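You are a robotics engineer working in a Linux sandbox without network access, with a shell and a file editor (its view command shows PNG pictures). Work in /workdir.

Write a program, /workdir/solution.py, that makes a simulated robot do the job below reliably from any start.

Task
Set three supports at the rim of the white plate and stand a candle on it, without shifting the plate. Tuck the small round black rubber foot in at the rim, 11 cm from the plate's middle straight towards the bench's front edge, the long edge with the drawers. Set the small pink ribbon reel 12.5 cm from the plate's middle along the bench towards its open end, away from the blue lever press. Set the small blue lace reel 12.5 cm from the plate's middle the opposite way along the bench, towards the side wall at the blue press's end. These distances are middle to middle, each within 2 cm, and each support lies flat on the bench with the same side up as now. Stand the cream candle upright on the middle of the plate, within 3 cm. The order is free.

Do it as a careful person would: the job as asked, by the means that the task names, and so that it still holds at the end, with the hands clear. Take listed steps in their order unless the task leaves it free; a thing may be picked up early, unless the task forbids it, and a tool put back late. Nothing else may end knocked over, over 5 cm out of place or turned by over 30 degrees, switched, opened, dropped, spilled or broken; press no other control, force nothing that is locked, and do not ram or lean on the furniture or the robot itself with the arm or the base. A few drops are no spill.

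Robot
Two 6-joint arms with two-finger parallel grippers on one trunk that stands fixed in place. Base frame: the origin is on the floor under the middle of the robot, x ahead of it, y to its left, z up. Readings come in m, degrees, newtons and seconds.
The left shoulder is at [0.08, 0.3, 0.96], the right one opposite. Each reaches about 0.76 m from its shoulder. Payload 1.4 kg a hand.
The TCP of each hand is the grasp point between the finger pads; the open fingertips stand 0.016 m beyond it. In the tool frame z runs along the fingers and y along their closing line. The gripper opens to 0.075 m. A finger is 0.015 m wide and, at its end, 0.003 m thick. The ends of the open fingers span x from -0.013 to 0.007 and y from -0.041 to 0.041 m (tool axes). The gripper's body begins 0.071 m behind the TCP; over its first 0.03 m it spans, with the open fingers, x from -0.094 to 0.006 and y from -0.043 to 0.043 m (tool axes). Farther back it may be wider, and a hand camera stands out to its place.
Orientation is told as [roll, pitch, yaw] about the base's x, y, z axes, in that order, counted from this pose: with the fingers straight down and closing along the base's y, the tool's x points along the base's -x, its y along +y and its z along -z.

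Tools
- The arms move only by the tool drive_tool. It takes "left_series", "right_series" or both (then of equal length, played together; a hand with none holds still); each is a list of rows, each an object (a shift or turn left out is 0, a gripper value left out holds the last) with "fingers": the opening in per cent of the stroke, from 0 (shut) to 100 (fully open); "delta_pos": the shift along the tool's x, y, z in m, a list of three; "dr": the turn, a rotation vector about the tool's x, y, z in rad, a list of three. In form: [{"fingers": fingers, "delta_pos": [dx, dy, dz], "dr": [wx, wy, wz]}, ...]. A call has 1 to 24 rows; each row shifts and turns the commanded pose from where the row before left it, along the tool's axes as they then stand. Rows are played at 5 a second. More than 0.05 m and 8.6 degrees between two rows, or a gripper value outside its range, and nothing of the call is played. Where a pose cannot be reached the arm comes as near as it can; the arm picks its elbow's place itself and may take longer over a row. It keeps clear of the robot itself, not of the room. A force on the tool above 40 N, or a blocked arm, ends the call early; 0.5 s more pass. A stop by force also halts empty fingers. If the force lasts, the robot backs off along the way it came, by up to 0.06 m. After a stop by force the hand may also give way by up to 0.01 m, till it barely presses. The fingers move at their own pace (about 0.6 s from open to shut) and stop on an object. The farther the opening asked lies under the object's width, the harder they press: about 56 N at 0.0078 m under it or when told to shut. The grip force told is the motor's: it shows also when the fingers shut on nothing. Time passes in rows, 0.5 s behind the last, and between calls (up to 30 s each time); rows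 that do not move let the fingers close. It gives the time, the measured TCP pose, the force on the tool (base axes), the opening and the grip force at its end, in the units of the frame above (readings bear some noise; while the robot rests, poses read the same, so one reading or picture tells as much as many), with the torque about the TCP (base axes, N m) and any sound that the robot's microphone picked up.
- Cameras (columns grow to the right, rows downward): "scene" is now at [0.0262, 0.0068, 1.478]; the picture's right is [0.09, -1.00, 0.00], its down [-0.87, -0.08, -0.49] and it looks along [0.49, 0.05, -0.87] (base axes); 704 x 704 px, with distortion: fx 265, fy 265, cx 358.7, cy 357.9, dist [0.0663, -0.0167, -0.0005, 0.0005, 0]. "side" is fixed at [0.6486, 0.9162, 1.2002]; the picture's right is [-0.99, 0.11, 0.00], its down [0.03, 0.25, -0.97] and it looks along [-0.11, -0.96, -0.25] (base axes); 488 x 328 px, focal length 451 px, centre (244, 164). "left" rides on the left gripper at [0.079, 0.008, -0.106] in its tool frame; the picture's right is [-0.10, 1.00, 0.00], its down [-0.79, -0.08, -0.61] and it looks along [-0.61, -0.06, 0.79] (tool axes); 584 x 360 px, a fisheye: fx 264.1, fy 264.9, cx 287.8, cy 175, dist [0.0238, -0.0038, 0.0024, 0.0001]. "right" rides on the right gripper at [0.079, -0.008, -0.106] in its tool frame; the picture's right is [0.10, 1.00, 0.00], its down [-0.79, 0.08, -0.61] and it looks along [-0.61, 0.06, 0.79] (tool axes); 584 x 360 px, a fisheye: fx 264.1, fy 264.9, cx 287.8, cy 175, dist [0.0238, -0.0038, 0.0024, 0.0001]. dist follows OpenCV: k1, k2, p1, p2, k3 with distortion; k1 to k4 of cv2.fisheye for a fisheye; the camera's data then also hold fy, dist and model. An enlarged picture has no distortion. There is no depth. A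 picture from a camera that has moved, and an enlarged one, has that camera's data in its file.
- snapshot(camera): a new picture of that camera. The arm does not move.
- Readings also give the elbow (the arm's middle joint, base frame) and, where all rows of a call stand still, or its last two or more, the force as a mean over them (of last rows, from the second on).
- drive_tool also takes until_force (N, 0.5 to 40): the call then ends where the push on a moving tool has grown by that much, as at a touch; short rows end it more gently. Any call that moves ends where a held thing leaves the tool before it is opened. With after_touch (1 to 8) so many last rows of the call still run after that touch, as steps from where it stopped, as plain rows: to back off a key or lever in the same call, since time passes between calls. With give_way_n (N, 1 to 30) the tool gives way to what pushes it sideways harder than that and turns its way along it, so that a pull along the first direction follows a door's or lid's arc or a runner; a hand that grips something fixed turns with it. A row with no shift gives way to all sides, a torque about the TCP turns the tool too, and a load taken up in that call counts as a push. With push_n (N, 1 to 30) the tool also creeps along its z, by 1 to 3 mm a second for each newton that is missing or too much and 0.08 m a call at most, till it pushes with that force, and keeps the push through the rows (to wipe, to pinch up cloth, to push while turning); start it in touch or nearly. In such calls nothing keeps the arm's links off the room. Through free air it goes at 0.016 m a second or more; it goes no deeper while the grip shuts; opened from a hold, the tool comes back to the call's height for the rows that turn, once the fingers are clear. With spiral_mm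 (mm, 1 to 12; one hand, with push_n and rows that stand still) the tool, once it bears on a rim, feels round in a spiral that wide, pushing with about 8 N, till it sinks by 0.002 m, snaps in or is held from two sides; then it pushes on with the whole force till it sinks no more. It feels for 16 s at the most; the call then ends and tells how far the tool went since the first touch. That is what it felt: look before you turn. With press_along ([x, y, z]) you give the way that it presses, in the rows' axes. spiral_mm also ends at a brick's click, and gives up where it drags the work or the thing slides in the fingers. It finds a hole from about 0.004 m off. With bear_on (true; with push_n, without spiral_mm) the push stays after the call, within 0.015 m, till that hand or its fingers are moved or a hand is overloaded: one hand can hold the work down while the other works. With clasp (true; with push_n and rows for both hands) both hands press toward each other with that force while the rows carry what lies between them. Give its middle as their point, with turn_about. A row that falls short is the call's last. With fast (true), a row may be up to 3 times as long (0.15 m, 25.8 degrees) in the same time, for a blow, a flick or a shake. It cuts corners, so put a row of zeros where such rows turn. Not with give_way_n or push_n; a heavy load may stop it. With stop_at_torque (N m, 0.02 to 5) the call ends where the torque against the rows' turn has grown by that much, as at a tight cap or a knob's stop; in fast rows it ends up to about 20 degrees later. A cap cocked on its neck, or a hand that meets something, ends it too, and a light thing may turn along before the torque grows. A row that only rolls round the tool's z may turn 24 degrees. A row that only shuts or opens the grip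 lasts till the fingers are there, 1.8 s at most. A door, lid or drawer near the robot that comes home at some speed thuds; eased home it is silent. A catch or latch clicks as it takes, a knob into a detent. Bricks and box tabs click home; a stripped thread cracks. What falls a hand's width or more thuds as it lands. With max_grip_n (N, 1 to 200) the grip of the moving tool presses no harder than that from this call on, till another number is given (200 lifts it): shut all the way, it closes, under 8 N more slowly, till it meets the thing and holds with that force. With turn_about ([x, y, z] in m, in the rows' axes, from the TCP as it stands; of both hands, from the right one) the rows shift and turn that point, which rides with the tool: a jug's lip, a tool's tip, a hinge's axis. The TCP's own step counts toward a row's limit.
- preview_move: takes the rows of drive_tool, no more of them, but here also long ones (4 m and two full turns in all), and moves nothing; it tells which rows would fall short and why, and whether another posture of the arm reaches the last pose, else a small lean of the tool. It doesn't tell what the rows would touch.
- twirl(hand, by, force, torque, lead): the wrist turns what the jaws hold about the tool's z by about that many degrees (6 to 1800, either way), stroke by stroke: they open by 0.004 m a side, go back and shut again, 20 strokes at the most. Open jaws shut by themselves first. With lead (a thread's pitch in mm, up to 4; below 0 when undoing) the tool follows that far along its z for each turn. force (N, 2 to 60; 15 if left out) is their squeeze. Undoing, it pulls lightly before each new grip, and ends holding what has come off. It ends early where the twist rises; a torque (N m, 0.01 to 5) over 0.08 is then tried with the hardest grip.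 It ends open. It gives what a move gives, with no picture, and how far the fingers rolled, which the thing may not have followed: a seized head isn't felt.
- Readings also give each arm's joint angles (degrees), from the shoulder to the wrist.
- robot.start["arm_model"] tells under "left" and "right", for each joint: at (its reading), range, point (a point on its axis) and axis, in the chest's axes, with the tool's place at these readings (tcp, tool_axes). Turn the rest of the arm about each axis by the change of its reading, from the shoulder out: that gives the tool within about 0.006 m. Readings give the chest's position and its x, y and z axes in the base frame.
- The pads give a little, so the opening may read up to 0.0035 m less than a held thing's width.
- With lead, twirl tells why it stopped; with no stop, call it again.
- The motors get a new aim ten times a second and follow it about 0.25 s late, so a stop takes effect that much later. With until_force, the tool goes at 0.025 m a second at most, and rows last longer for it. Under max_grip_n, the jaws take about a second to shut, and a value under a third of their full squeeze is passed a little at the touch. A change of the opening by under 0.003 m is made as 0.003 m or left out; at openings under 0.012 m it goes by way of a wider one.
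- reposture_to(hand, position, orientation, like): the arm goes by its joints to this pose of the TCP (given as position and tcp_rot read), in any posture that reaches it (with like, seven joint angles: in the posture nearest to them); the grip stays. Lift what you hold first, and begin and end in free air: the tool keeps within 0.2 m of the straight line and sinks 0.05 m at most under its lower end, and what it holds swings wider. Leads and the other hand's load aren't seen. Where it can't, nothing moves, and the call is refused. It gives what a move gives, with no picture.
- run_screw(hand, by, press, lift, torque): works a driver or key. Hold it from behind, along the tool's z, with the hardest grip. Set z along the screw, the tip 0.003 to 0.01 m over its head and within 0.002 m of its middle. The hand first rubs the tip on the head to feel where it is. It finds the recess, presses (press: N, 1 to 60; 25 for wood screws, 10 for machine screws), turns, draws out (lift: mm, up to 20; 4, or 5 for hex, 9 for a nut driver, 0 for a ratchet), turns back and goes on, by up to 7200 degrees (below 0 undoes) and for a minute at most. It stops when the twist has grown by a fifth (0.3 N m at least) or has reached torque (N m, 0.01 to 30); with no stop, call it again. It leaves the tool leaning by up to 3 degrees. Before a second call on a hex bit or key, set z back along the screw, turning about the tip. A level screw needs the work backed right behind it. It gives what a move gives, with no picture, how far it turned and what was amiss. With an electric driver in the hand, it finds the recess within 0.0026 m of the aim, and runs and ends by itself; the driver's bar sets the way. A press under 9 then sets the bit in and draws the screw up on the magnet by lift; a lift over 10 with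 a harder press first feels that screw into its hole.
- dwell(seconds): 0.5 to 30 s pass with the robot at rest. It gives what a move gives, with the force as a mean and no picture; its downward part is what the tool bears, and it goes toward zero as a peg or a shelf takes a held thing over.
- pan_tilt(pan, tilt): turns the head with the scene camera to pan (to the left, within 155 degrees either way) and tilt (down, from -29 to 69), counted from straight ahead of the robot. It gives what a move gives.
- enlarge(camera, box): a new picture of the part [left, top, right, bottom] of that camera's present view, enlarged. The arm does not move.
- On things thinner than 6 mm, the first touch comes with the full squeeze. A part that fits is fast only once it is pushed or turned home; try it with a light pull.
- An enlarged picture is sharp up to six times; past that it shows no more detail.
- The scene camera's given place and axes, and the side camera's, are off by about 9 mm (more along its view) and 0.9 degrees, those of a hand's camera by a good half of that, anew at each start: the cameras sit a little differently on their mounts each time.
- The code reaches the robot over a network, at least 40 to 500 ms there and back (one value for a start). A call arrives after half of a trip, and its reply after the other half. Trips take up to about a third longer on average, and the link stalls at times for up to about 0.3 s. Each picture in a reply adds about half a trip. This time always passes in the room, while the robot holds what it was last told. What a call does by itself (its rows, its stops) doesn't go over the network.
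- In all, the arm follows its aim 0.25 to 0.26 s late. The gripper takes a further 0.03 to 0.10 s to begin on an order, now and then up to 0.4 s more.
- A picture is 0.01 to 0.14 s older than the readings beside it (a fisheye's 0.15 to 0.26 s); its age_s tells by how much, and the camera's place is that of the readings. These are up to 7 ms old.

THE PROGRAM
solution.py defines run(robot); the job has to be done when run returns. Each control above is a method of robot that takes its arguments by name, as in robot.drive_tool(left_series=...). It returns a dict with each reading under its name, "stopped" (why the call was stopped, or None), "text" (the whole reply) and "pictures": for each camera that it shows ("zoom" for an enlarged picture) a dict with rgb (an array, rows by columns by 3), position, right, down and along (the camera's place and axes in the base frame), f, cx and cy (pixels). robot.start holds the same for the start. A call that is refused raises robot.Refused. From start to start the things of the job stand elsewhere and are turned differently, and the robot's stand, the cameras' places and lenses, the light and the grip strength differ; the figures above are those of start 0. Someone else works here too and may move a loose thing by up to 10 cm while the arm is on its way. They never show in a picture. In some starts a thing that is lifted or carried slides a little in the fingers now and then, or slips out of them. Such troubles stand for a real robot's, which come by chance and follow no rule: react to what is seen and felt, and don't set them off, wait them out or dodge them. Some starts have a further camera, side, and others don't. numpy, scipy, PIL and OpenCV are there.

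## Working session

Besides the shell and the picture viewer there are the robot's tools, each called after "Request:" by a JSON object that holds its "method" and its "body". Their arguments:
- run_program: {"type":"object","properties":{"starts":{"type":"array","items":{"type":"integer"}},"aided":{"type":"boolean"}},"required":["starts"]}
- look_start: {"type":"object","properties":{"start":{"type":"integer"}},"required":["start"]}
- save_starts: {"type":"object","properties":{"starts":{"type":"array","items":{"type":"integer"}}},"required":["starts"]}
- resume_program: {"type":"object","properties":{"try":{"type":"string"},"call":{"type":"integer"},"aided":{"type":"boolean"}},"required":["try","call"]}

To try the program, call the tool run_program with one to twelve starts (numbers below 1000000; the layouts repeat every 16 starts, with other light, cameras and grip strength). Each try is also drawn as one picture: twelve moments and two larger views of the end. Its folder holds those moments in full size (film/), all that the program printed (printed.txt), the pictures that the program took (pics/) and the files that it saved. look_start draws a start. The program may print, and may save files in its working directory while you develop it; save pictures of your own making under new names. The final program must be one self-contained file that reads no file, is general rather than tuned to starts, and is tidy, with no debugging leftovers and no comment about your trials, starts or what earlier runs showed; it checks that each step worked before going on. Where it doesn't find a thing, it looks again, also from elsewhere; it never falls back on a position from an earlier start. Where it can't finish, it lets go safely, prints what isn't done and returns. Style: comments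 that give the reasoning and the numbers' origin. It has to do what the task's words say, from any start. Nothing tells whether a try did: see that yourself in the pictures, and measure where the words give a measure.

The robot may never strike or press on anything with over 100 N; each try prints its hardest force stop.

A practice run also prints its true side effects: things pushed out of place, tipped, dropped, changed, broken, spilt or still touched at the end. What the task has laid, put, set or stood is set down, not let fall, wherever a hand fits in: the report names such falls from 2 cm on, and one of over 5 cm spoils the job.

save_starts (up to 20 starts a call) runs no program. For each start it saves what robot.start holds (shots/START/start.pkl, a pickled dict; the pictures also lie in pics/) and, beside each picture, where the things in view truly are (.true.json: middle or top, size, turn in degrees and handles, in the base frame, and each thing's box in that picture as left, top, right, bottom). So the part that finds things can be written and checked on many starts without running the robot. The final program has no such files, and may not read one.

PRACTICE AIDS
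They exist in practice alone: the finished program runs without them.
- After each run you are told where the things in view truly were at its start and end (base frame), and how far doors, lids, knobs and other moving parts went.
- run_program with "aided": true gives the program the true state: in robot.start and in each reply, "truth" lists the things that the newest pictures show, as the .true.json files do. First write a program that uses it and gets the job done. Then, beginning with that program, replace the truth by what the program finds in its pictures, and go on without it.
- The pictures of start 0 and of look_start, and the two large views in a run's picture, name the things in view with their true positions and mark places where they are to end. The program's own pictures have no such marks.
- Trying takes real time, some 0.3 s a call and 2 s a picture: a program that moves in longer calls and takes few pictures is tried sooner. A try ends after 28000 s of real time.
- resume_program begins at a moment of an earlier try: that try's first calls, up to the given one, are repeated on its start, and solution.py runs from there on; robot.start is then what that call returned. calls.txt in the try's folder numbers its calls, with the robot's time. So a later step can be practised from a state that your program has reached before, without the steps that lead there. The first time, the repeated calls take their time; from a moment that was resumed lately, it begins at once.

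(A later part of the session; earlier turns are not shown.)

```bash
cd /workdir && wc -l src/*.py solution.py && cat src/a_head.py src/b_vision.py
```

```text
    82 src/a_head.py
   252 src/b_vision.py
   150 src/c_bench.py
   291 src/d_arm.py
   134 src/e_plan.py
   209 src/f_job.py
  1216 solution.py
  2334 total
"""Set three supports at the rim of the plate and stand the candle on it.

The head camera maps the bench. One thing at a time is then moved by whichever arm has the
most room for it, and the bench is mapped again, until all four are seen in their places.
The arms read several mm and degrees off, so the hand cameras keep correcting them: all five
things are upright and round, and the outline of such a thing tells where the hand truly is.
"""
from collections import namedtuple
from contextlib import suppress

import cv2
import numpy as np
from scipy import ndimage
from scipy.optimize import least_squares
from scipy.spatial.transform import Rotation

UP = np.array([0.0, 0.0, 1.0])
FLAT = np.array([1.0, 1.0, 0.0])
BENCH = 0.86            # height of the bench top
PLATE_FLOOR = 0.005     # the plate's flat middle lies this far above the bench ...
PLATE_WELL = 0.055      # ... and has this radius
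STROKE = 0.075          # full opening of a gripper

PLATE, CANDLE, RIBBON, LACE, FOOT = "plate", "candle", "ribbon reel", "lace reel", "rubber foot"

# radius, height: the thing's size. low, high: (radius, height) of the lower and upper edge that a
# camera sees (of a reel, those of its coloured band); waist: the radius in between.
# probe: how far to either side of an edge the colours are compared.
Shape = namedtuple("Shape", "radius height low high waist probe")
REEL = Shape(0.016, 0.020, (0.0141, 0.0023), (0.0152, 0.0177), 0.0144, 0.0025)
SHAPES = {
    PLATE: Shape(0.105, 0.024, (0.1046, 0.0215), (0.1045, 0.0227), None, 0.004),
    CANDLE: Shape(0.024, 0.100, (0.0232, 0.0015), (0.0228, 0.0995), 0.0239, 0.0017),
    RIBBON: REEL,
    LACE: REEL,
    FOOT: Shape(0.011, 0.009, (0.0102, 0.0006), (0.0103, 0.0083), 0.0108, 0.003),
}

# From the task: each place as (towards the front edge, towards the open end) from the plate's
# middle, and its tolerance. The tall candle comes first, since it is most in the hands' way.
GOALS = {
    CANDLE: ((0.0, 0.0), 0.03),
    RIBBON: ((0.0, 0.125), 0.02),
    LACE: ((0.0, -0.125), 0.02),
    FOOT: ((0.11, 0.0), 0.02),
}


class Setback(Exception):
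    """A step did not work; the hand has to get clear and the bench be looked at again."""


def unit(v):
    return v / np.maximum(np.linalg.norm(v, axis=-1, keepdims=True), 1e-12)


def apart(a, b):
    """Distance as seen from above."""
    return np.hypot(a[..., 0] - b[..., 0], a[..., 1] - b[..., 1])


def ramp(x, low, high):
    return np.clip((x - low) / (high - low), 0, 1)


def grid(*axes):
    return np.stack(np.meshgrid(*axes, indexing="ij"), -1)


def circle(radius, count=24):
    angle = np.linspace(0, 2 * np.pi, count, endpoint=False)
    return radius * np.c_[np.cos(angle), np.sin(angle), 0 * angle]


def cylinder(name, base, axis=UP, spare=0.0):
    """Points round the lower and the upper rim of a thing."""
    shape = SHAPES[name]
    turn = Rotation.from_rotvec(np.cross(UP, axis))
    ring = base + turn.apply(circle(shape.radius + spare))
    return np.r_[ring - spare * axis, ring + (shape.height + spare) * axis]


# ------------------------------------------------------------------------------------ pictures

class View:
    """A picture with its camera, whose colours are told relative to the bench's wood."""

    def __init__(self, picture, origin=None, axes=None):
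        self.picture = picture
        self.origin = np.array(picture["position"], float) if origin is None else origin
        self.axes = np.c_[picture["right"], picture["down"], picture["along"]] if axes is None else axes
        self.blind = np.zeros(picture["rgb"].shape[:2], np.uint8)
        if picture.get("model") == "fisheye":       # its corners are black
            v, u = np.indices(self.blind.shape)
            self.blind[np.hypot(u - picture["cx"], v - picture["cy"]) > 1.1 * picture["f"]] = 1

    def project(self, points):
        c = self.picture
        x, y, z = np.moveaxis((points - self.origin) @ self.axes, -1, 0)
        z, d = np.maximum(z, 1e-3), c.get("dist")
        u, v = x / z, y / z
        if c.get("model") == "fisheye":
            r = np.hypot(u, v) + 1e-12
            angle = np.arctan(r)
            k = angle / r * np.polyval([*d[3::-1], 1], angle ** 2)
            u, v = u * k, v * k
        elif d is not None:
            r2 = np.minimum(u * u + v * v, 3)       # the polynomial folds back outside the picture
            k = np.polyval([d[4], d[1], d[0], 1], r2)
            u, v = (u * k + 2 * d[2] * u * v + d[3] * (r2 + 2 * u * u),
                    v * k + 2 * d[3] * u * v + d[2] * (r2 + 2 * v * v))
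        return np.stack([c["cx"] + c["f"] * u, c["cy"] + c.get("fy", c["f"]) * v], -1)

    def sample(self, image, points):
        """The image's values where the points show; NaN where they don't."""
        uv = (self.project(points) - 0.5).astype(np.float32).reshape(-1, 2)
        sheet = np.resize(uv, (len(uv) // 1000 + 1, 1000, 2))       # remap wants a 2-D layout
        values = cv2.remap(image, sheet, None, cv2.INTER_LINEAR, borderValue=(np.nan,) * 4)
        depth = image.shape[2:]
        return values.reshape(-1, *depth)[:len(uv)].reshape(points.shape[:-1] + depth)

    def cover(self, mask, points):
        """Marks the convex body spanned by the points in a mask."""
        uv = np.clip(self.project(points), -3000, 3000).astype(np.int32)
        cv2.fillConvexPoly(mask, cv2.convexHull(uv), 1)

    def box(self, point, radius):
        """A square of the picture, for enlarge, that holds a ball round the point."""
        size = np.array(self.blind.shape[::-1])
        half = min(self.picture["f"] * radius / np.linalg.norm(point - self.origin), size.min() / 2)
        middle = np.clip(self.project(point), half, size - half)
        return [int(edge) for edge in (*(middle - half), *(middle + half))]

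    def balance(self, top):
        """Takes out brightness and colour cast, by the wood at some points of the bench top."""
        log = np.log(cv2.GaussianBlur(self.picture["rgb"].astype(np.float32), (0, 0), 0.7) + 10)
        log[self.blind > 0] = np.nan
        wood = self.sample(log, top)
        wood = wood[np.isfinite(wood[:, 0])]
        if len(wood):
            yellow = wood @ [0.5, 0.5, -1]      # the wood is the yellowest thing on the bench
            log -= np.median(wood[yellow >= np.median(yellow)], 0)
        else:
            log[:] = np.nan
        mix = np.float32([[1 / 3, 1 / 3, 1 / 3], [1, -1, 0], [-0.5, -0.5, 1]]).T
        self.light, self.red, self.blue = np.moveaxis(log @ mix, -1, 0)
        self.colour = np.exp(log) @ mix * np.float32([0.5, 1, 1])   # edges: shadows count half
        return self

    def likeness(self, name):
        """How well each pixel has a thing's colour, 0 to 1. Against the wood, the plate measures
        0.3 to 0.45 in blue, the candle 0.17 to 0.3, the pink band 0.3 in red and in blue, the blue
        band 1.0 in blue and -0.4 in red, and the foot -1.5 in light."""
        if name == PLATE:
            return ramp(self.blue, 0.13, 0.27) * ramp(self.light, -0.8, -0.45)
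        if name == CANDLE:
            return ramp(self.blue, 0.04, 0.18) * ramp(self.light, -0.8, -0.45)
        if name == RIBBON:
            return ramp(self.red, 0.05, 0.17) * ramp(self.blue, 0.1, 0.24)
        if name == LACE:
            return ramp(self.blue, 0.4, 0.7) * ramp(-self.red, 0.05, 0.2)
        return ramp(-self.light, 0.8, 1.25) * ramp(-self.blue, -1.0, -0.7)

    def foreign(self):
        """1 where the picture shows anything but wood, lit or in shadow."""
        plain = (self.blue > 0.3) | (np.abs(self.red) > 0.2) | (self.light < -1.2)
        # Sheen makes the wood as pale as soap, but by degrees: judge against the median nearby.
        # A chequer of both extremes over the plainly foreign parts leaves that median unmoved.
        pale = cv2.GaussianBlur(np.nan_to_num(self.blue), (0, 0), self.picture["f"] / 250)
        chequer = np.indices(pale.shape).sum(0) % 2 * 255
        coded = np.where(plain, chequer, np.clip(128 + 400 * pale, 0, 255)).astype(np.uint8)
        level = (cv2.medianBlur(coded, int(0.1 * self.picture["f"]) * 2 + 1) - 128.0) / 400
        return (plain | (pale - level > 0.07)).astype(np.float32)


def outline(name, base, axis, eye, count):
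    """Points on the outline that a thing shows to the eye, and the outward normals there."""
    shape = SHAPES[name]
    (low_r, low_z), (high_r, high_z) = shape.low, shape.high
    base = base[..., None, :]
    rise = ((eye - base) @ axis)[..., None]
    toward = eye - base - rise * axis
    limb = np.arccos(np.minimum(low_r / np.linalg.norm(toward, axis=-1, keepdims=True), 0.95))
    toward = unit(toward)
    across = np.cross(axis, toward)
    spread = np.linspace(-1, 1, 2 * count if name == PLATE else count)[:, None]
    points, tangents = [], []

    def arc(radius, z, angle, sense):
        points.append(base + radius * (np.cos(angle) * toward + np.sin(angle) * across) + z * axis)
        tangents.append(sense * (np.cos(angle) * across - np.sin(angle) * toward))

    if name == PLATE:
        arc(low_r, low_z, 0.96 * spread * limb, 1)
        arc(high_r, high_z, np.pi + 0.96 * spread * (np.pi - limb), 1)
    else:
        arc(low_r, low_z, 0.8 * spread * limb, 1)
        if shape is REEL:       # the upper flange hides the band's upper corners
            arc(high_r, high_z, 0.65 * spread * limb, -1)
        else:
            above = rise > high_z
            far, near = np.pi + 0.85 * spread * (np.pi - limb), 0.8 * spread * limb
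            arc(high_r, high_z, np.where(above, far, near), np.where(above, 1, -1))
        levels = np.linspace(0.1, 0.6 if shape is REEL else 0.9,
                             round(0.7 * count * shape.height / (2 * shape.radius)))
        steep = np.mean(unit(eye - base) @ axis) > 0.5      # then that flange hides the sides too
        for side in () if shape is REEL and steep else (1, -1):
            edge = shape.waist * (np.cos(limb) * toward + side * np.sin(limb) * across)
            points.append(base + edge + (low_z + (high_z - low_z) * levels[:, None]) * axis)
            tangents.append(np.broadcast_to(side * axis, points[-1].shape))
    points = np.concatenate(points, -2)
    return points, unit(np.cross(np.concatenate(tangents, -2), eye - points))


def sieve(view, like, name, bases, axis=UP):
    """The places where the thing's body would look as it should."""
    shape = SHAPES[name]
    if name == PLATE:
        return bases
    face = bases + 0.9 * shape.radius * unit((view.origin - bases) * FLAT)
    bases = bases[np.fmax(*(view.sample(like, face + share * shape.height * axis)
                            for share in (0.3, 0.55))) > 0.3]
    if shape is REEL:       # its top is bare card, unlike that of a sock or a battery
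        return bases[~(view.sample(like, bases + shape.height * axis) > 0.3)]
    if name == CANDLE:      # it is smooth all the way up, and hardly redder than the wood
        toward = unit(np.cross(np.cross(axis, view.origin - bases), axis))
        for aside, top in ((0, 0.087), (-0.6, 0.07), (0.6, 0.07)):      # fingers shade its sides
            face = bases + shape.radius * unit(toward + aside * np.cross(axis, toward))
            line = face[:, None] + np.arange(0.026, top, 0.004)[:, None] * axis
            rough = np.linalg.norm(np.diff(view.sample(view.colour, line), 2, axis=1), axis=-1) > 0.1
            keep = ~rough.any(1) & ~(view.sample(view.red, line) > 0.2).any(1)
            bases, toward = bases[keep], toward[keep]
    return bases


def search(view, like, name, bases, axis=UP):
    """Of the given places, the one where the thing's colour best ends at its outline, with a
    score from -1 to 1."""
    shape, best = SHAPES[name], (None, -1.0)
    bases = sieve(view, like, name, bases, axis)
    for part in np.array_split(bases, len(bases) // 4000 + 1) if len(bases) else ():
        points, normals = outline(name, part, axis, view.origin, 7)
        probe = shape.probe * normals
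        if name == CANDLE:      # hardly a colour of its own, but long, sharp edges
            far_in, inside, outside, far_out = (view.sample(view.colour, points + k * probe)
                                                for k in (-3, -1, 1, 3))
            jump = np.linalg.norm(outside - inside - (far_out - far_in) / 3, axis=-1)
            votes = ramp(jump, 0.01, 0.045) * (0.7 + 0.3 * view.sample(like, points - 5 * probe))
        else:
            inside, outside = view.sample(like, points - probe), view.sample(like, points + probe)
            votes = inside * (1 - outside) - 0.5 * (1 - inside)
        score = np.nansum(votes, -1) / np.maximum(np.isfinite(votes).sum(-1), 0.6 * votes.shape[-1])
        if score.max() > best[1]:
            best = part[score.argmax()], score.max()
    return best


def edges(view, like, name, points, normals, reach):
    """Looks along each normal for the edge. Gives its offset, a weight, the size of a pixel there
    and whether the point is in sight at all."""
    pixel = np.linalg.norm(points - view.origin, axis=-1) / view.picture["f"]
    half = int(2 * max(reach / pixel.mean(), 2)) + 6        # in samples, two to a pixel
    offsets = 0.5 * pixel[:, None] * np.arange(-half, half + 1)
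    line = points[:, None] + offsets[..., None] * normals[:, None]
    colour, alike = view.sample(view.colour, line), view.sample(like, line)
    # An edge is a jump in colour over 2 px, beyond the smooth shading over 6 px. It counts more
    # with the thing's colour 3 px inside and not outside; but the candle's shaded side takes on
    # the wood's colour.
    jump = np.linalg.norm(colour[:, 8:-4] - colour[:, 4:-8]
                          - (colour[:, 12:] - colour[:, :-12]) / 3, axis=-1)
    anyway = 1.0 if name == CANDLE else 0.15
    inside, outside = (anyway + alike[:, :-12]) / (1 + anyway), 1 - alike[:, 12:] / (1 + 2 * anyway)
    nearness = np.exp(-0.7 * np.linspace(-1, 1, jump.shape[1]) ** 2)
    merit = np.nan_to_num(jump * inside * outside * nearness)
    row, peak = np.arange(len(points)), merit.argmax(1)
    for _ in range(3):      # climb to the jump's own peak, to a fraction of a sample
        peak = np.clip(np.rint(peak).astype(int), 1, jump.shape[1] - 2)
        before, here, after = (jump[row, peak + k] for k in (-1, 0, 1))
        seen = np.isfinite(alike[row, peak] + alike[row, peak + 12] + alike[:, half])
        bend = np.minimum(2 * (before - 2 * here + after), -1e-6)
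        peak = peak + np.nan_to_num(np.clip((before - after) / bend, -1, 1))
    weight = np.where(seen, ramp(merit.max(1), 0.002, 0.012), 0)
    return 0.5 * pixel * (peak + 6 - half), weight, pixel, seen


# covariance: of the base's shift and the axis's turn. seen: the share of the outline that is in
# sight. agree: the share of that which lies on an edge.
Fit = namedtuple("Fit", "base axis covariance seen agree")


def fit(view, like, name, base, axis=UP, shift=(0.03, 0.03, 0.03), lean=0.08):
    """Fits a thing's outline to the picture's edges; shift and lean say how loose the guess is."""
    first_base, first_axis = base, axis
    prior = np.diag(1 / np.r_[shift, lean, lean, lean] ** 2)
    for reach in max(SHAPES[name].probe, 0.0025) * np.array([2, 1.5, 1, 0.7, 0.4, 0.4]):
        points, normals = outline(name, base, axis, view.origin, 20)
        offset, weight, pixel, seen = edges(view, like, name, points, normals, reach)
        slope = np.c_[normals, np.cross(points - base, normals)]
        pull = prior @ np.r_[first_base - base, np.cross(axis, first_axis)]
        noise, step = np.hypot(0.7 * pixel, 0.0004), np.zeros(6)
        for scale in reach * 0.7 ** np.arange(8):       # stray edges lose their say by degrees
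            stray = (offset - slope @ step) / np.maximum(1.5 * noise, scale)
            say = weight / noise ** 2 / (1 + stray ** 2) / 3    # neighbours err alike, by threes
            information = slope.T @ (say[:, None] * slope) + prior
            step = np.linalg.solve(information, slope.T @ (say * offset) + pull)
        base, axis = base + step[:3], Rotation.from_rotvec(step[3:]).apply(axis)
    on_edge = (weight > 0.5) & (np.abs(offset - slope @ step) < 2 * noise)
    return Fit(base, axis, np.linalg.inv(information), seen.mean(),
               on_edge.sum() / max(seen.sum(), 1))


def fingertip(view, guess):
    """The pixel of a black fingertip near the guessed point, or None without a bright ground."""
    mm = 0.001 * view.picture["f"] / np.linalg.norm(guess - view.origin)
    half = int(14 * mm)     # three times the error of the camera's mount
    left, top = view.project(guess).astype(int) - half
    patch = view.picture["rgb"][max(top, 0):top + 2 * half, max(left, 0):left + 2 * half]
    if patch.shape[:2] != (2 * half, 2 * half):
        return None
    grey = cv2.GaussianBlur(patch.astype(np.float32).mean(-1), (0, 0), 0.6)
    grey = cv2.resize(grey, None, fx=4, fy=4, interpolation=cv2.INTER_CUBIC)
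    finger, ground = np.percentile(grey[-8:], 8), np.median(grey)
    if ground < 2.2 * finger:
        return None
    _, labels = cv2.connectedComponents((grey < 0.6 * finger + 0.4 * ground).astype(np.uint8))
    v, u = np.nonzero(labels == 1 + np.bincount(labels[-1], minlength=2)[1:].argmax())
    if not len(v) or v.min() == 0:
        return None
    end = v < v.min() + 4 * mm      # the finger comes in from below; this is its last millimetre
    if np.ptp(u[end]) > 4 * 5 * mm:     # too wide for a tip: it has merged with a shadow
        return None
    return np.array([left, top]) + (np.array([u[end].mean(), v[end].mean()]) + 0.5) / 4
```

```bash
cd /workdir && cat src/c_bench.py src/d_arm.py
```

```text
# ----------------------------------------------------------------------------------- the bench

class Bench:
    """What the head camera shows of the bench: the things' places, its edges and its clutter."""

    CELL = 0.006
    CORNER = np.array([0.18, -0.9, BENCH])      # the mapped space: all that the hands can reach
    CELLS = (140, 280, 32)
    TALLEST = 0.13                              # nothing within reach stands higher

    def __init__(self, robot):
        self.robot, self.at = robot, {}
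        self.front, self.along = np.array([-1.0, 0, 0]), np.array([0, 1.0, 0])
        self.corner = np.array([0.3, 0.6, BENCH])       # roughly, till the edges are found

    def survey(self, pan=0):
        """Maps the bench anew. What isn't seen now has no place in the map."""
        self.at, self.error = {}, np.zeros(3)
        self.robot.pan_tilt(pan=pan, tilt=50)       # at this tilt the bench is mid-picture
        self.whole = self.look(np.array([0.55, 0.0, BENCH]))
        area = grid(np.arange(0.3, 0.9, 0.007), np.arange(-0.5, 0.5, 0.007), [BENCH])
        plate, score = search(self.whole, self.whole.likeness(PLATE), PLATE, area.reshape(-1, 3))
        if score < 0.4:
            raise Setback("the plate is not in sight")
        views = [self.look(plate + [-0.06, aside, 0], 0.28) for aside in (0.0, 0.36, -0.36)]
        plate = fit(views[0], views[0].likeness(PLATE), PLATE, plate, lean=0.016).base
        # The plate's known size tells its range, and so how far off the camera's given place is.
        ray = plate - self.whole.origin
        self.error = ray * (BENCH - plate[2]) / ray[2]
        for view in [self.whole, *views]:
            view.origin = view.origin + self.error
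        self.at[PLATE] = plate + self.error
        self.find_edges(self.whole)
        for name in GOALS:
            self.find(name, views)
        self.map_clutter()

    def look(self, point, radius=None):
        """A picture from the head: all of it, or with radius the part round the point."""
        if radius:
            reply = self.robot.enlarge(camera="scene", box=self.whole.box(point, radius))
        else:
            reply = self.robot.snapshot(camera="scene")
        view = View(reply["pictures"]["zoom" if radius else "scene"])
        view.origin = view.origin + self.error
        return view.balance(self.top(point))

    def plate_moved(self):
        """Looks past the arms whether someone has moved the plate; if so, the map follows."""
        before, steps = self.at[PLATE], np.arange(-0.12, 0.12, 0.005)
        view = self.look(before)
        like = view.likeness(PLATE)
        now, score = search(view, like, PLATE, before + grid(steps, steps, [0]).reshape(-1, 3))
        if score < 0.5 or apart(now, before) < 0.012:
            return False
        now = fit(view, like, PLATE, now, shift=(0.01, 0.01, 0.001), lean=0.016).base
        self.at[PLATE] = now * FLAT + BENCH * UP
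        return True

    def find_edges(self, view):
        """The front edge and the open end are the lines where the wood gives way to the white
        drawers and to the paler floor."""
        plate = self.at[PLATE]

        def paleness(outward, distances, length):       # along lines that lie square to outward
            line = np.linspace(-length, length, 61)[:, None] * np.cross(outward, UP)
            blue = view.sample(view.blue, plate + distances[:, None, None] * outward + line)
            return np.nan_to_num(np.clip(blue, -0.1, 0.25))

        def edge(outward, distances, length):
            pale = paleness(outward, distances, length)
            return distances[np.median(pale[3:] - pale[:-3], axis=1).argmax() + 1] * outward

        near, far = np.arange(0.13, 0.42, 0.003), np.arange(0.15, 0.8, 0.004)
        ways = [way for way in circle(1, 720) if way[0] < -0.94]    # within 20 deg of straight back
        self.front = max(ways, key=lambda way: np.var(np.diff(paleness(way, near, 0.35).mean(1))))
        self.along = np.cross(self.front, UP)
        self.corner = plate + edge(self.front, near, 0.3) + edge(self.along, far, 0.2)

    def inside(self, points):
        """How far the points lie within the bench's front edge and open end."""
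        return np.minimum((self.corner - points) @ self.front, (self.corner - points) @ self.along)

    def top(self, near):
        """Points of the bench top round a place."""
        steps = np.linspace(-0.2, 0.2, 81)
        points = near * FLAT + grid(steps, steps, [BENCH]).reshape(-1, 3)
        return points[self.inside(points) >= min(0.02, self.inside(points).max())]

    def rest(self, points):
        """The points brought to the level that a thing rests on there."""
        level = BENCH + PLATE_FLOOR * (apart(points, self.at[PLATE]) < PLATE_WELL)
        return points * FLAT + np.multiply.outer(level, UP)

    def find(self, name, views):
        """Searches the whole bench top for a thing that stands upright, and maps it if found."""
        shape = SHAPES[name]
        step = 1.2 * shape.probe
        bases = grid(np.arange(0.2, 0.85, step), np.arange(-0.7, 0.7, step), [BENCH]).reshape(-1, 3)
        bases = self.rest(bases[self.inside(bases) > -0.01])
        # Halfway between the thing's own score and that of a look-alike, such as the plate's
        # pattern for the candle or a tray's black corner for the foot.
        best = {CANDLE: 0.85, FOOT: 0.8}.get(name, 0.4), None
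        for view in views:
            like = view.likeness(name)
            spots = sieve(view, like, name, bases)
            # Look-alikes among the clutter have no bare wood round them.
            ring = view.sample(view.foreign(), spots[:, None] + circle(shape.radius + 0.012))
            bare = np.nan_to_num(ring, nan=1).mean(1) < 0.65
            on_plate = apart(spots, self.at[PLATE]) < PLATE_WELL
            base, score = search(view, like, name, spots[bare | on_plate])
            if score > best[0]:
                best = score, (view, like, name, base)
        if best[1]:
            found = fit(*best[1], shift=(0.01, 0.01, 0.001), lean=0.016)
            if found.agree > 0.6:
                self.at[name] = self.rest(found.base)

    def map_clutter(self):
        """Anything foreign is taken to be as tall as its picture allows, which errs on the safe
        side. The map holds each cell's distance from that."""
        view = self.whole
        known = np.zeros_like(view.blind)
        for name, base in self.at.items():
            view.cover(known, cylinder(name, base, spare=0.012))
        other = cv2.morphologyEx(view.foreign() * (known == 0), cv2.MORPH_OPEN, np.ones((3, 3)))
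        cells = self.CORNER + self.CELL * grid(*map(np.arange, self.CELLS))
        full = view.sample(other, cells) > 0.5
        full &= (self.inside(cells) > 0.015) & (cells[..., 2] < BENCH + self.TALLEST)
        full = np.logical_and.accumulate(full, axis=2)      # things stand on the bench
        self.clutter = ndimage.distance_transform_edt(~full, self.CELL) - self.CELL / 2

    def gap(self, points, but=()):
        """The distance from each point to the nearest thing on the bench."""
        index = np.moveaxis((points - self.CORNER) / self.CELL, -1, 0)
        gap = ndimage.map_coordinates(self.clutter, index, order=1, mode="nearest")
        for name, base in self.at.items():
            if name not in but:
                wick = 0.01 if name == CANDLE else 0.0
                beside = apart(points, base) - SHAPES[name].radius
                over = points[..., 2] - base[2] - SHAPES[name].height - wick
                outside = np.hypot(np.maximum(beside, 0), np.maximum(over, 0))
                gap = np.minimum(gap, outside + np.minimum(np.maximum(beside, over), 0))
        return gap

    def goal(self, name):
        to_front, to_end = GOALS[name][0]
        return self.rest(self.at[PLATE] + to_front * self.front + to_end * self.along)


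# ------------------------------------------------------------------------------------ the arms
# A pose is [x, y, z, heading, tilt] of the true TCP in the map: the fingers lean forward by tilt
# degrees, towards the heading, and close along a level line.

def attitude(pose):
    """The tool's axes, as columns."""
    heading, tilt = np.radians(pose[..., 3:4]), np.radians(pose[..., 4:5])
    ahead = np.concatenate([np.cos(heading), np.sin(heading), 0 * heading], -1)
    x = -ahead * np.cos(tilt) - UP * np.sin(tilt)
    z = ahead * np.sin(tilt) - UP * np.cos(tilt)
    return np.stack([x, np.cross(z, x), z], -1)


def shifted(pose, shift):
    shift = np.asarray(shift)
    return pose + np.concatenate([shift, np.zeros(shift.shape[:-1] + (2,))], -1)


def backed_off(pose, distance):
    return shifted(pose, -distance * attitude(pose)[..., 2])


def finger(opening, side):
    """Points on a finger in tool axes, as the cameras show it: a wedge, straight on the hand
    camera's side and flaring on the other."""
    points = []
    for z in (0.016, 0.010, 0.004, -0.002, -0.009, -0.016, -0.024, -0.034, -0.046):
        near = 0.007 + 0.05 * (0.016 - z)
        far = np.interp(z, [-0.046, -0.031, -0.012, 0.016], [-0.09, -0.049, -0.029, -0.006])
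        thick = 0.003 + 0.33 * (0.016 - z)
        for share in np.linspace(0, 1, 2 + int((near - far) / 0.02)):
            y = opening / 2 + max(0.003, thick * (1 - 0.6 * share))
            points.append([near + share * (far - near), side * y, z])
    return np.array(points)


def hand(opening):
    """Balls (x, y, z, radius) in tool axes that stand for the hand; the fingers' come last."""
    root = opening / 2 + 0.028
    balls = [[x, y, z, 0.005] for x in np.linspace(-0.089, 0.007, 5) for y in (-0.04, 0, 0.04)
             for z in (-0.06, -0.09)]                                               # body
    balls += [[x, y, -0.056, 0.005] for x in (-0.02, 0.007) for y in (-root, root)]  # finger roots
    balls += [[-0.044, 0, z, 0.04] for z in (-0.12, -0.16, -0.2, -0.24)]            # motor, wrist
    balls += [[x, 0, -0.118, 0.012] for x in (0.02, 0.04, 0.06)]                    # camera stalk
    balls += [[0.088, y, -0.118, 0.017] for y in (-0.008, 0.008)]                   # camera
    fingers = np.r_[finger(opening, 1), finger(opening, -1)]
    balls = np.r_[balls, np.c_[fingers, np.zeros(len(fingers))]]
    balls[:, 3] += 0.03 * np.linalg.norm(balls[:, :3] - [0, 0, 0.016], axis=1)  # 1.7 deg of doubt
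    return balls, len(balls) - len(fingers)


class Arm:
    """One arm, with a running estimate (a Kalman filter) of how far its readings are off."""

    def __init__(self, robot, bench, side):
        self.robot, self.bench, self.side = robot, bench, side
        sign = 1 if side == "left" else -1
        self.shoulder = np.array([0.06, 0.3 * sign, 0.96])      # on its upright axis
        self.parked = np.array([0.27, 0.58 * sign, 1.04, 50 * sign, 20])    # out of the head's view
        # The true place less the reading, then the true axes' turn, which rides with the tool.
        self.error = np.zeros(6)
        self.doubt = np.diag([0.015] * 3 + [0.05] * 3) ** 2     # its covariance
        self.mount = np.zeros(3)        # how far the camera sits from its given place
        self.calibrated = False
        self.last_sighted = None
        self.note(robot.start)
        self.aim = self.read_axes       # the commanded axes, which the rows count from

    def note(self, reply):
        angles = reply[f"{self.side}_tcp_rot"]
        self.read_place = np.array(reply[f"{self.side}_position"], float)
        self.read_axes = Rotation.from_euler("xyz", angles, degrees=True).as_matrix() * [-1, 1, -1]
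        self.width = reply[f"{self.side}_width"]

    @property
    def place(self):
        return self.read_place + self.error[:3]

    @property
    def axes(self):
        return self.read_axes @ Rotation.from_rotvec(self.error[3:]).as_matrix()

    @property
    def pose(self):
        _, y, z = self.axes.T
        heading = np.arctan2(-y[0], y[1])
        tilt = np.arctan2(z[0] * np.cos(heading) + z[1] * np.sin(heading), -z[2])
        return np.r_[self.place, np.degrees([heading, tilt])]

    def as_read(self, pose):
        """What the readings will be when the tool is truly at the pose."""
        untwist = Rotation.from_rotvec(-self.error[3:]).as_matrix()
        return pose[..., :3] - self.error[:3], attitude(pose) @ untwist

    def bearing(self, point):
        """The heading that keeps the hand in line with the arm."""
        way = point[..., :3] - self.shoulder
        return np.degrees(np.arctan2(way[..., 1], way[..., 0]))

    def strain(self, pose):
        """A cost that is 0 for an easy pose, about 5 at the arm's limits and huge beyond. The
        lengths are those of the arm model in robot.start: links of 0.264 and 0.252 m lead to the
        wrist's first axis, 0.074 m more to its second, and the TCP lies off that."""
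        place, axes = self.as_read(pose)
        wrist = place - self.shoulder - axes @ [0.0441, 0, 0.1665]
        outward = unit(wrist * FLAT)
        dip = np.arctan2(axes[..., 2, 2], np.sum(axes[..., 2] * outward, -1))
        out = np.sum(wrist * outward, -1) - 0.02 - 0.074 * np.cos(dip)
        up = wrist[..., 2] - 0.074 * np.sin(dip)
        span = np.hypot(out, up)
        cosine = (span ** 2 + 0.252 ** 2 - 0.264 ** 2) / (2 * 0.252 * span)
        forearm = np.arctan2(up, out) - np.arccos(np.clip(cosine, -1, 1))
        bend = np.abs(np.degrees(forearm - dip) - 14)       # the wrist's reading; it stops at 88
        near_limit = np.maximum.reduce([(span - 0.487) / 0.024, (bend - 75) / 10,
                                        (0.2 - out) / 0.1, 0 * span])
        return 5 * near_limit ** 2 + 300 * np.maximum(near_limit - 1, 0)

    def aloft(self, pose):
        """A pose over the given one, where all of the hand clears whatever stands on the bench."""
        balls, _ = hand(STROKE)
        lowest = np.min(balls[:, :3] @ attitude(pose)[2] - balls[:, 3])
        pose = shifted(pose, UP * max(BENCH + Bench.TALLEST + 0.005 - lowest - pose[2], 0))
        drawn_in = np.arange(0, 0.3, 0.01)
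        poses = shifted(pose, drawn_in[:, None] * unit((self.shoulder - pose[:3]) * FLAT))
        return poses[np.argmin(self.strain(poses) + 60 * drawn_in)]

    def drive(self, rows, **options):
        """Plays the rows. Gives False if one fell short."""
        for first in range(0, len(rows), 24):
            series = {f"{self.side}_series": rows[first:first + 24]}
            reply = self.robot.drive_tool(**series, **options)
            self.note(reply)
            if reply["stopped"] or "out of reach" in reply["text"]:
                self.aim = self.read_axes       # the command is then set to where the tool is
                if reply["stopped"]:
                    raise Setback(reply["stopped"])
                return False
        return True

    def move(self, *poses, step=0.035):
        """Goes through the poses in straight lines, step metres a row."""
        place, axes, rows = self.read_place, self.read_axes, []
        for next_place, next_axes in map(self.as_read, poses):
            way, turn = next_place - place, Rotation.from_matrix(next_axes @ axes.T).as_rotvec()
            length = np.linalg.norm(way)
            count = int(max(length / step, np.linalg.norm(turn) / min(4 * step, 0.13))) + 1
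            for _ in range(count):
                rows.append({"delta_pos": (way @ self.aim / count).tolist(),
                             "dr": (turn @ self.aim / count).tolist()})
                self.aim = Rotation.from_rotvec(turn / count).as_matrix() @ self.aim
            place, axes = next_place, next_axes
        if not self.drive(rows) and np.linalg.norm(self.read_place - place) > 0.01:
            raise Setback(f"the {self.side} arm could not reach")

    def settle(self, pose, within, step=0.035):
        """Goes to the pose, and on by what the soft joints stop short, three times at most."""
        for _ in range(3):
            turn = Rotation.from_matrix(self.axes.T @ attitude(pose)).magnitude()
            if np.linalg.norm(self.place - pose[:3]) > within or turn > 0.03:
                self.move(pose, step=step)

    def nudge(self, over, rise):
        """One short step up or down that keeps the tool over a point."""
        self.drive([{"delta_pos": (((over - self.place) * FLAT + rise * UP) @ self.aim).tolist()}])

    def lift(self, height):
        """Straight up in short goes. On reversing, some joints stick for 1 cm or more while others
        move, which in one go would throw the hand that far sideways."""
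        start = self.place
        for _ in range(8):
            if self.place[2] < start[2] + height:
                self.nudge(start, 0.006)

    def touch_down(self, place):
        """Lowers the tool till it no longer follows its command. The higher above the expected
        place that happens, the longer it has to last, lest a sticking joint pass for a touch."""
        pushed = 0.0
        for _ in range(20):
            before = self.place[2]
            self.nudge(place, -0.002)
            pushed = max(pushed + 0.002 - 2 * (before - self.place[2]), 0)
            if pushed > 0.003 + max(self.place[2] - place[2], 0):
                break
        self.nudge(self.place, 0.003)       # take the push off again

    def open_to(self, width):
        self.drive([{"fingers": 100 * min(width / STROKE, 1)}, {}, {}])

    def grips(self, name):
        width = 2 * SHAPES[name].radius     # the pads give; a reel is narrower at its band
        return width - 0.008 < self.width < width + 0.004

    def park(self):
        self.move(self.aloft(self.pose), self.parked)

    def view_of(self, picture):
        """A picture from the hand's camera, set where that truly is."""
        view, turn = View(picture), self.axes @ self.read_axes.T
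        view.origin = self.place + turn @ (view.origin - self.read_place) + self.axes @ self.mount
        view.axes = turn @ view.axes
        return view

    def enlarged(self, point, radius):
        """The camera's sharpest view of a ball round the point."""
        lens = View(self.lens, self.place + self.axes @ (self.lens_place + self.mount),
                    self.axes @ self.lens_axes)
        reply = self.robot.enlarge(camera=self.side, box=lens.box(point, radius))
        return self.view_of(reply["pictures"]["zoom"])

    def look(self, point, radius=None):
        """A picture for finding things: all of it, or with radius the part round the point."""
        if radius:
            view = self.enlarged(point, radius)
        else:
            view = self.view_of(self.robot.snapshot(camera=self.side)["pictures"][self.side])
        for side in (1, -1):
            outer = finger(self.width + 0.003, side)
            inner = outer * [1, 0, 1] + [0, side * (self.width / 2 - 0.0015), 0]
            points = np.r_[outer, inner] + [0.001, 0, 0.002]
            view.cover(view.blind, self.place + points @ self.axes.T)
        return view.balance(self.bench.top(point))

    def calibrate(self, pose):
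        """Finds the camera's true place on the hand from where it sees the fingertips. A shadow
        behind one spoils that sighting, so they are seen at several tilts and openings."""
        self.move(pose)
        self.lens = self.robot.snapshot(camera=self.side)["pictures"][self.side]
        given = View(self.lens)
        self.lens_place = (given.origin - self.read_place) @ self.read_axes
        self.lens_axes = self.read_axes.T @ given.axes
        self.mount, sightings = np.zeros(3), []
        for lean, opening in ((8, 0.03), (4, 0.05), (-3, 0.06), (0, STROKE)):
            self.move(pose + [0, 0, 0, 0, lean])
            self.open_to(opening)
            view = self.enlarged(self.place + self.axes @ [0, 0, 0.016], 0.06)
            for side in (1, -1):
                tip = self.place + self.axes @ [0.005, side * (self.width / 2 + 0.002), 0.016]
                pixel = fingertip(view, tip)
                if pixel is not None:
                    sightings.append((view, tip, self.axes, pixel))

        def misses(mount):      # in mm; the mount is known to lie within some 6 mm
            seen = [(view.project(tip - axes @ mount) - pixel) * 140 / view.picture["f"]
                    for view, tip, axes, pixel in sightings]
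            return np.r_[np.ravel(seen), 0.3 * mount / 0.006]

        mount = np.zeros(3)
        for loss in ("soft_l1", "cauchy"):      # false sightings count less, then hardly at all
            mount = least_squares(misses, mount, loss=loss, f_scale=0.3, x_scale=0.001).x
        if np.sum(np.abs(misses(mount)[:-3]).reshape(-1, 2).max(1) < 1) < 4:
            raise Setback(f"the {self.side} fingertips were not seen clearly")
        self.mount = mount

    def loosen(self, way):
        """Both the arm's error and the map's change by some 2 % of the way gone."""
        self.doubt += np.diag([0.0005 + 0.02 * way] * 3 + [0.001 + 0.025 * way] * 3) ** 2

    def correct(self, name, base, found):
        """Updates the estimate from a thing found in a picture, whose true place is base. Gives
        False, and changes nothing, if no error of the arm's explains where it was found."""
        here = np.r_[self.place, base]
        if self.last_sighted is not None:
            self.loosen(np.linalg.norm(here - self.last_sighted))
        self.last_sighted = here
        slope = np.zeros((5, 6))
        slope[:3, :3] = np.eye(3)
        slope[:3, 3:] = np.cross(self.axes.T, found.base - self.place).T
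        slope[3:, 3:] = self.axes[:2]
        miss = np.r_[base - found.base, np.cross(found.axis, UP)[:2]]
        floor = np.diag([0.0005] * 3 + [0.0006 / SHAPES[name].radius] * 2) ** 2
        spread = slope @ self.doubt @ slope.T + found.covariance[:5, :5] + floor
        if miss[:3] @ np.linalg.solve(spread[:3, :3] + np.eye(3) * 0.002 ** 2, miss[:3]) > 16:
            return False
        gain = self.doubt @ slope.T @ np.linalg.inv(spread)
        self.error = self.error + gain @ miss
        self.doubt = self.doubt - gain @ slope @ self.doubt
        return True


def measure(view, name, base, axis=UP, span=0.025, rise=0.015):
    """Finds a thing within span and rise of where it is expected; None if it isn't there."""
    like, step = view.likeness(name), 1.2 * SHAPES[name].probe
    level, upward = np.arange(-span, span, step), np.arange(-rise, rise, step)
    guess, score = search(view, like, name, base + grid(level, level, upward).reshape(-1, 3), axis)
    if score < 0.3:
        return None
    found = fit(view, like, name, guess, axis)
    sound = found.seen > 0.3 and found.agree > 0.45
    return found if sound and len(sieve(view, like, name, found.base[None], found.axis)) else None
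```

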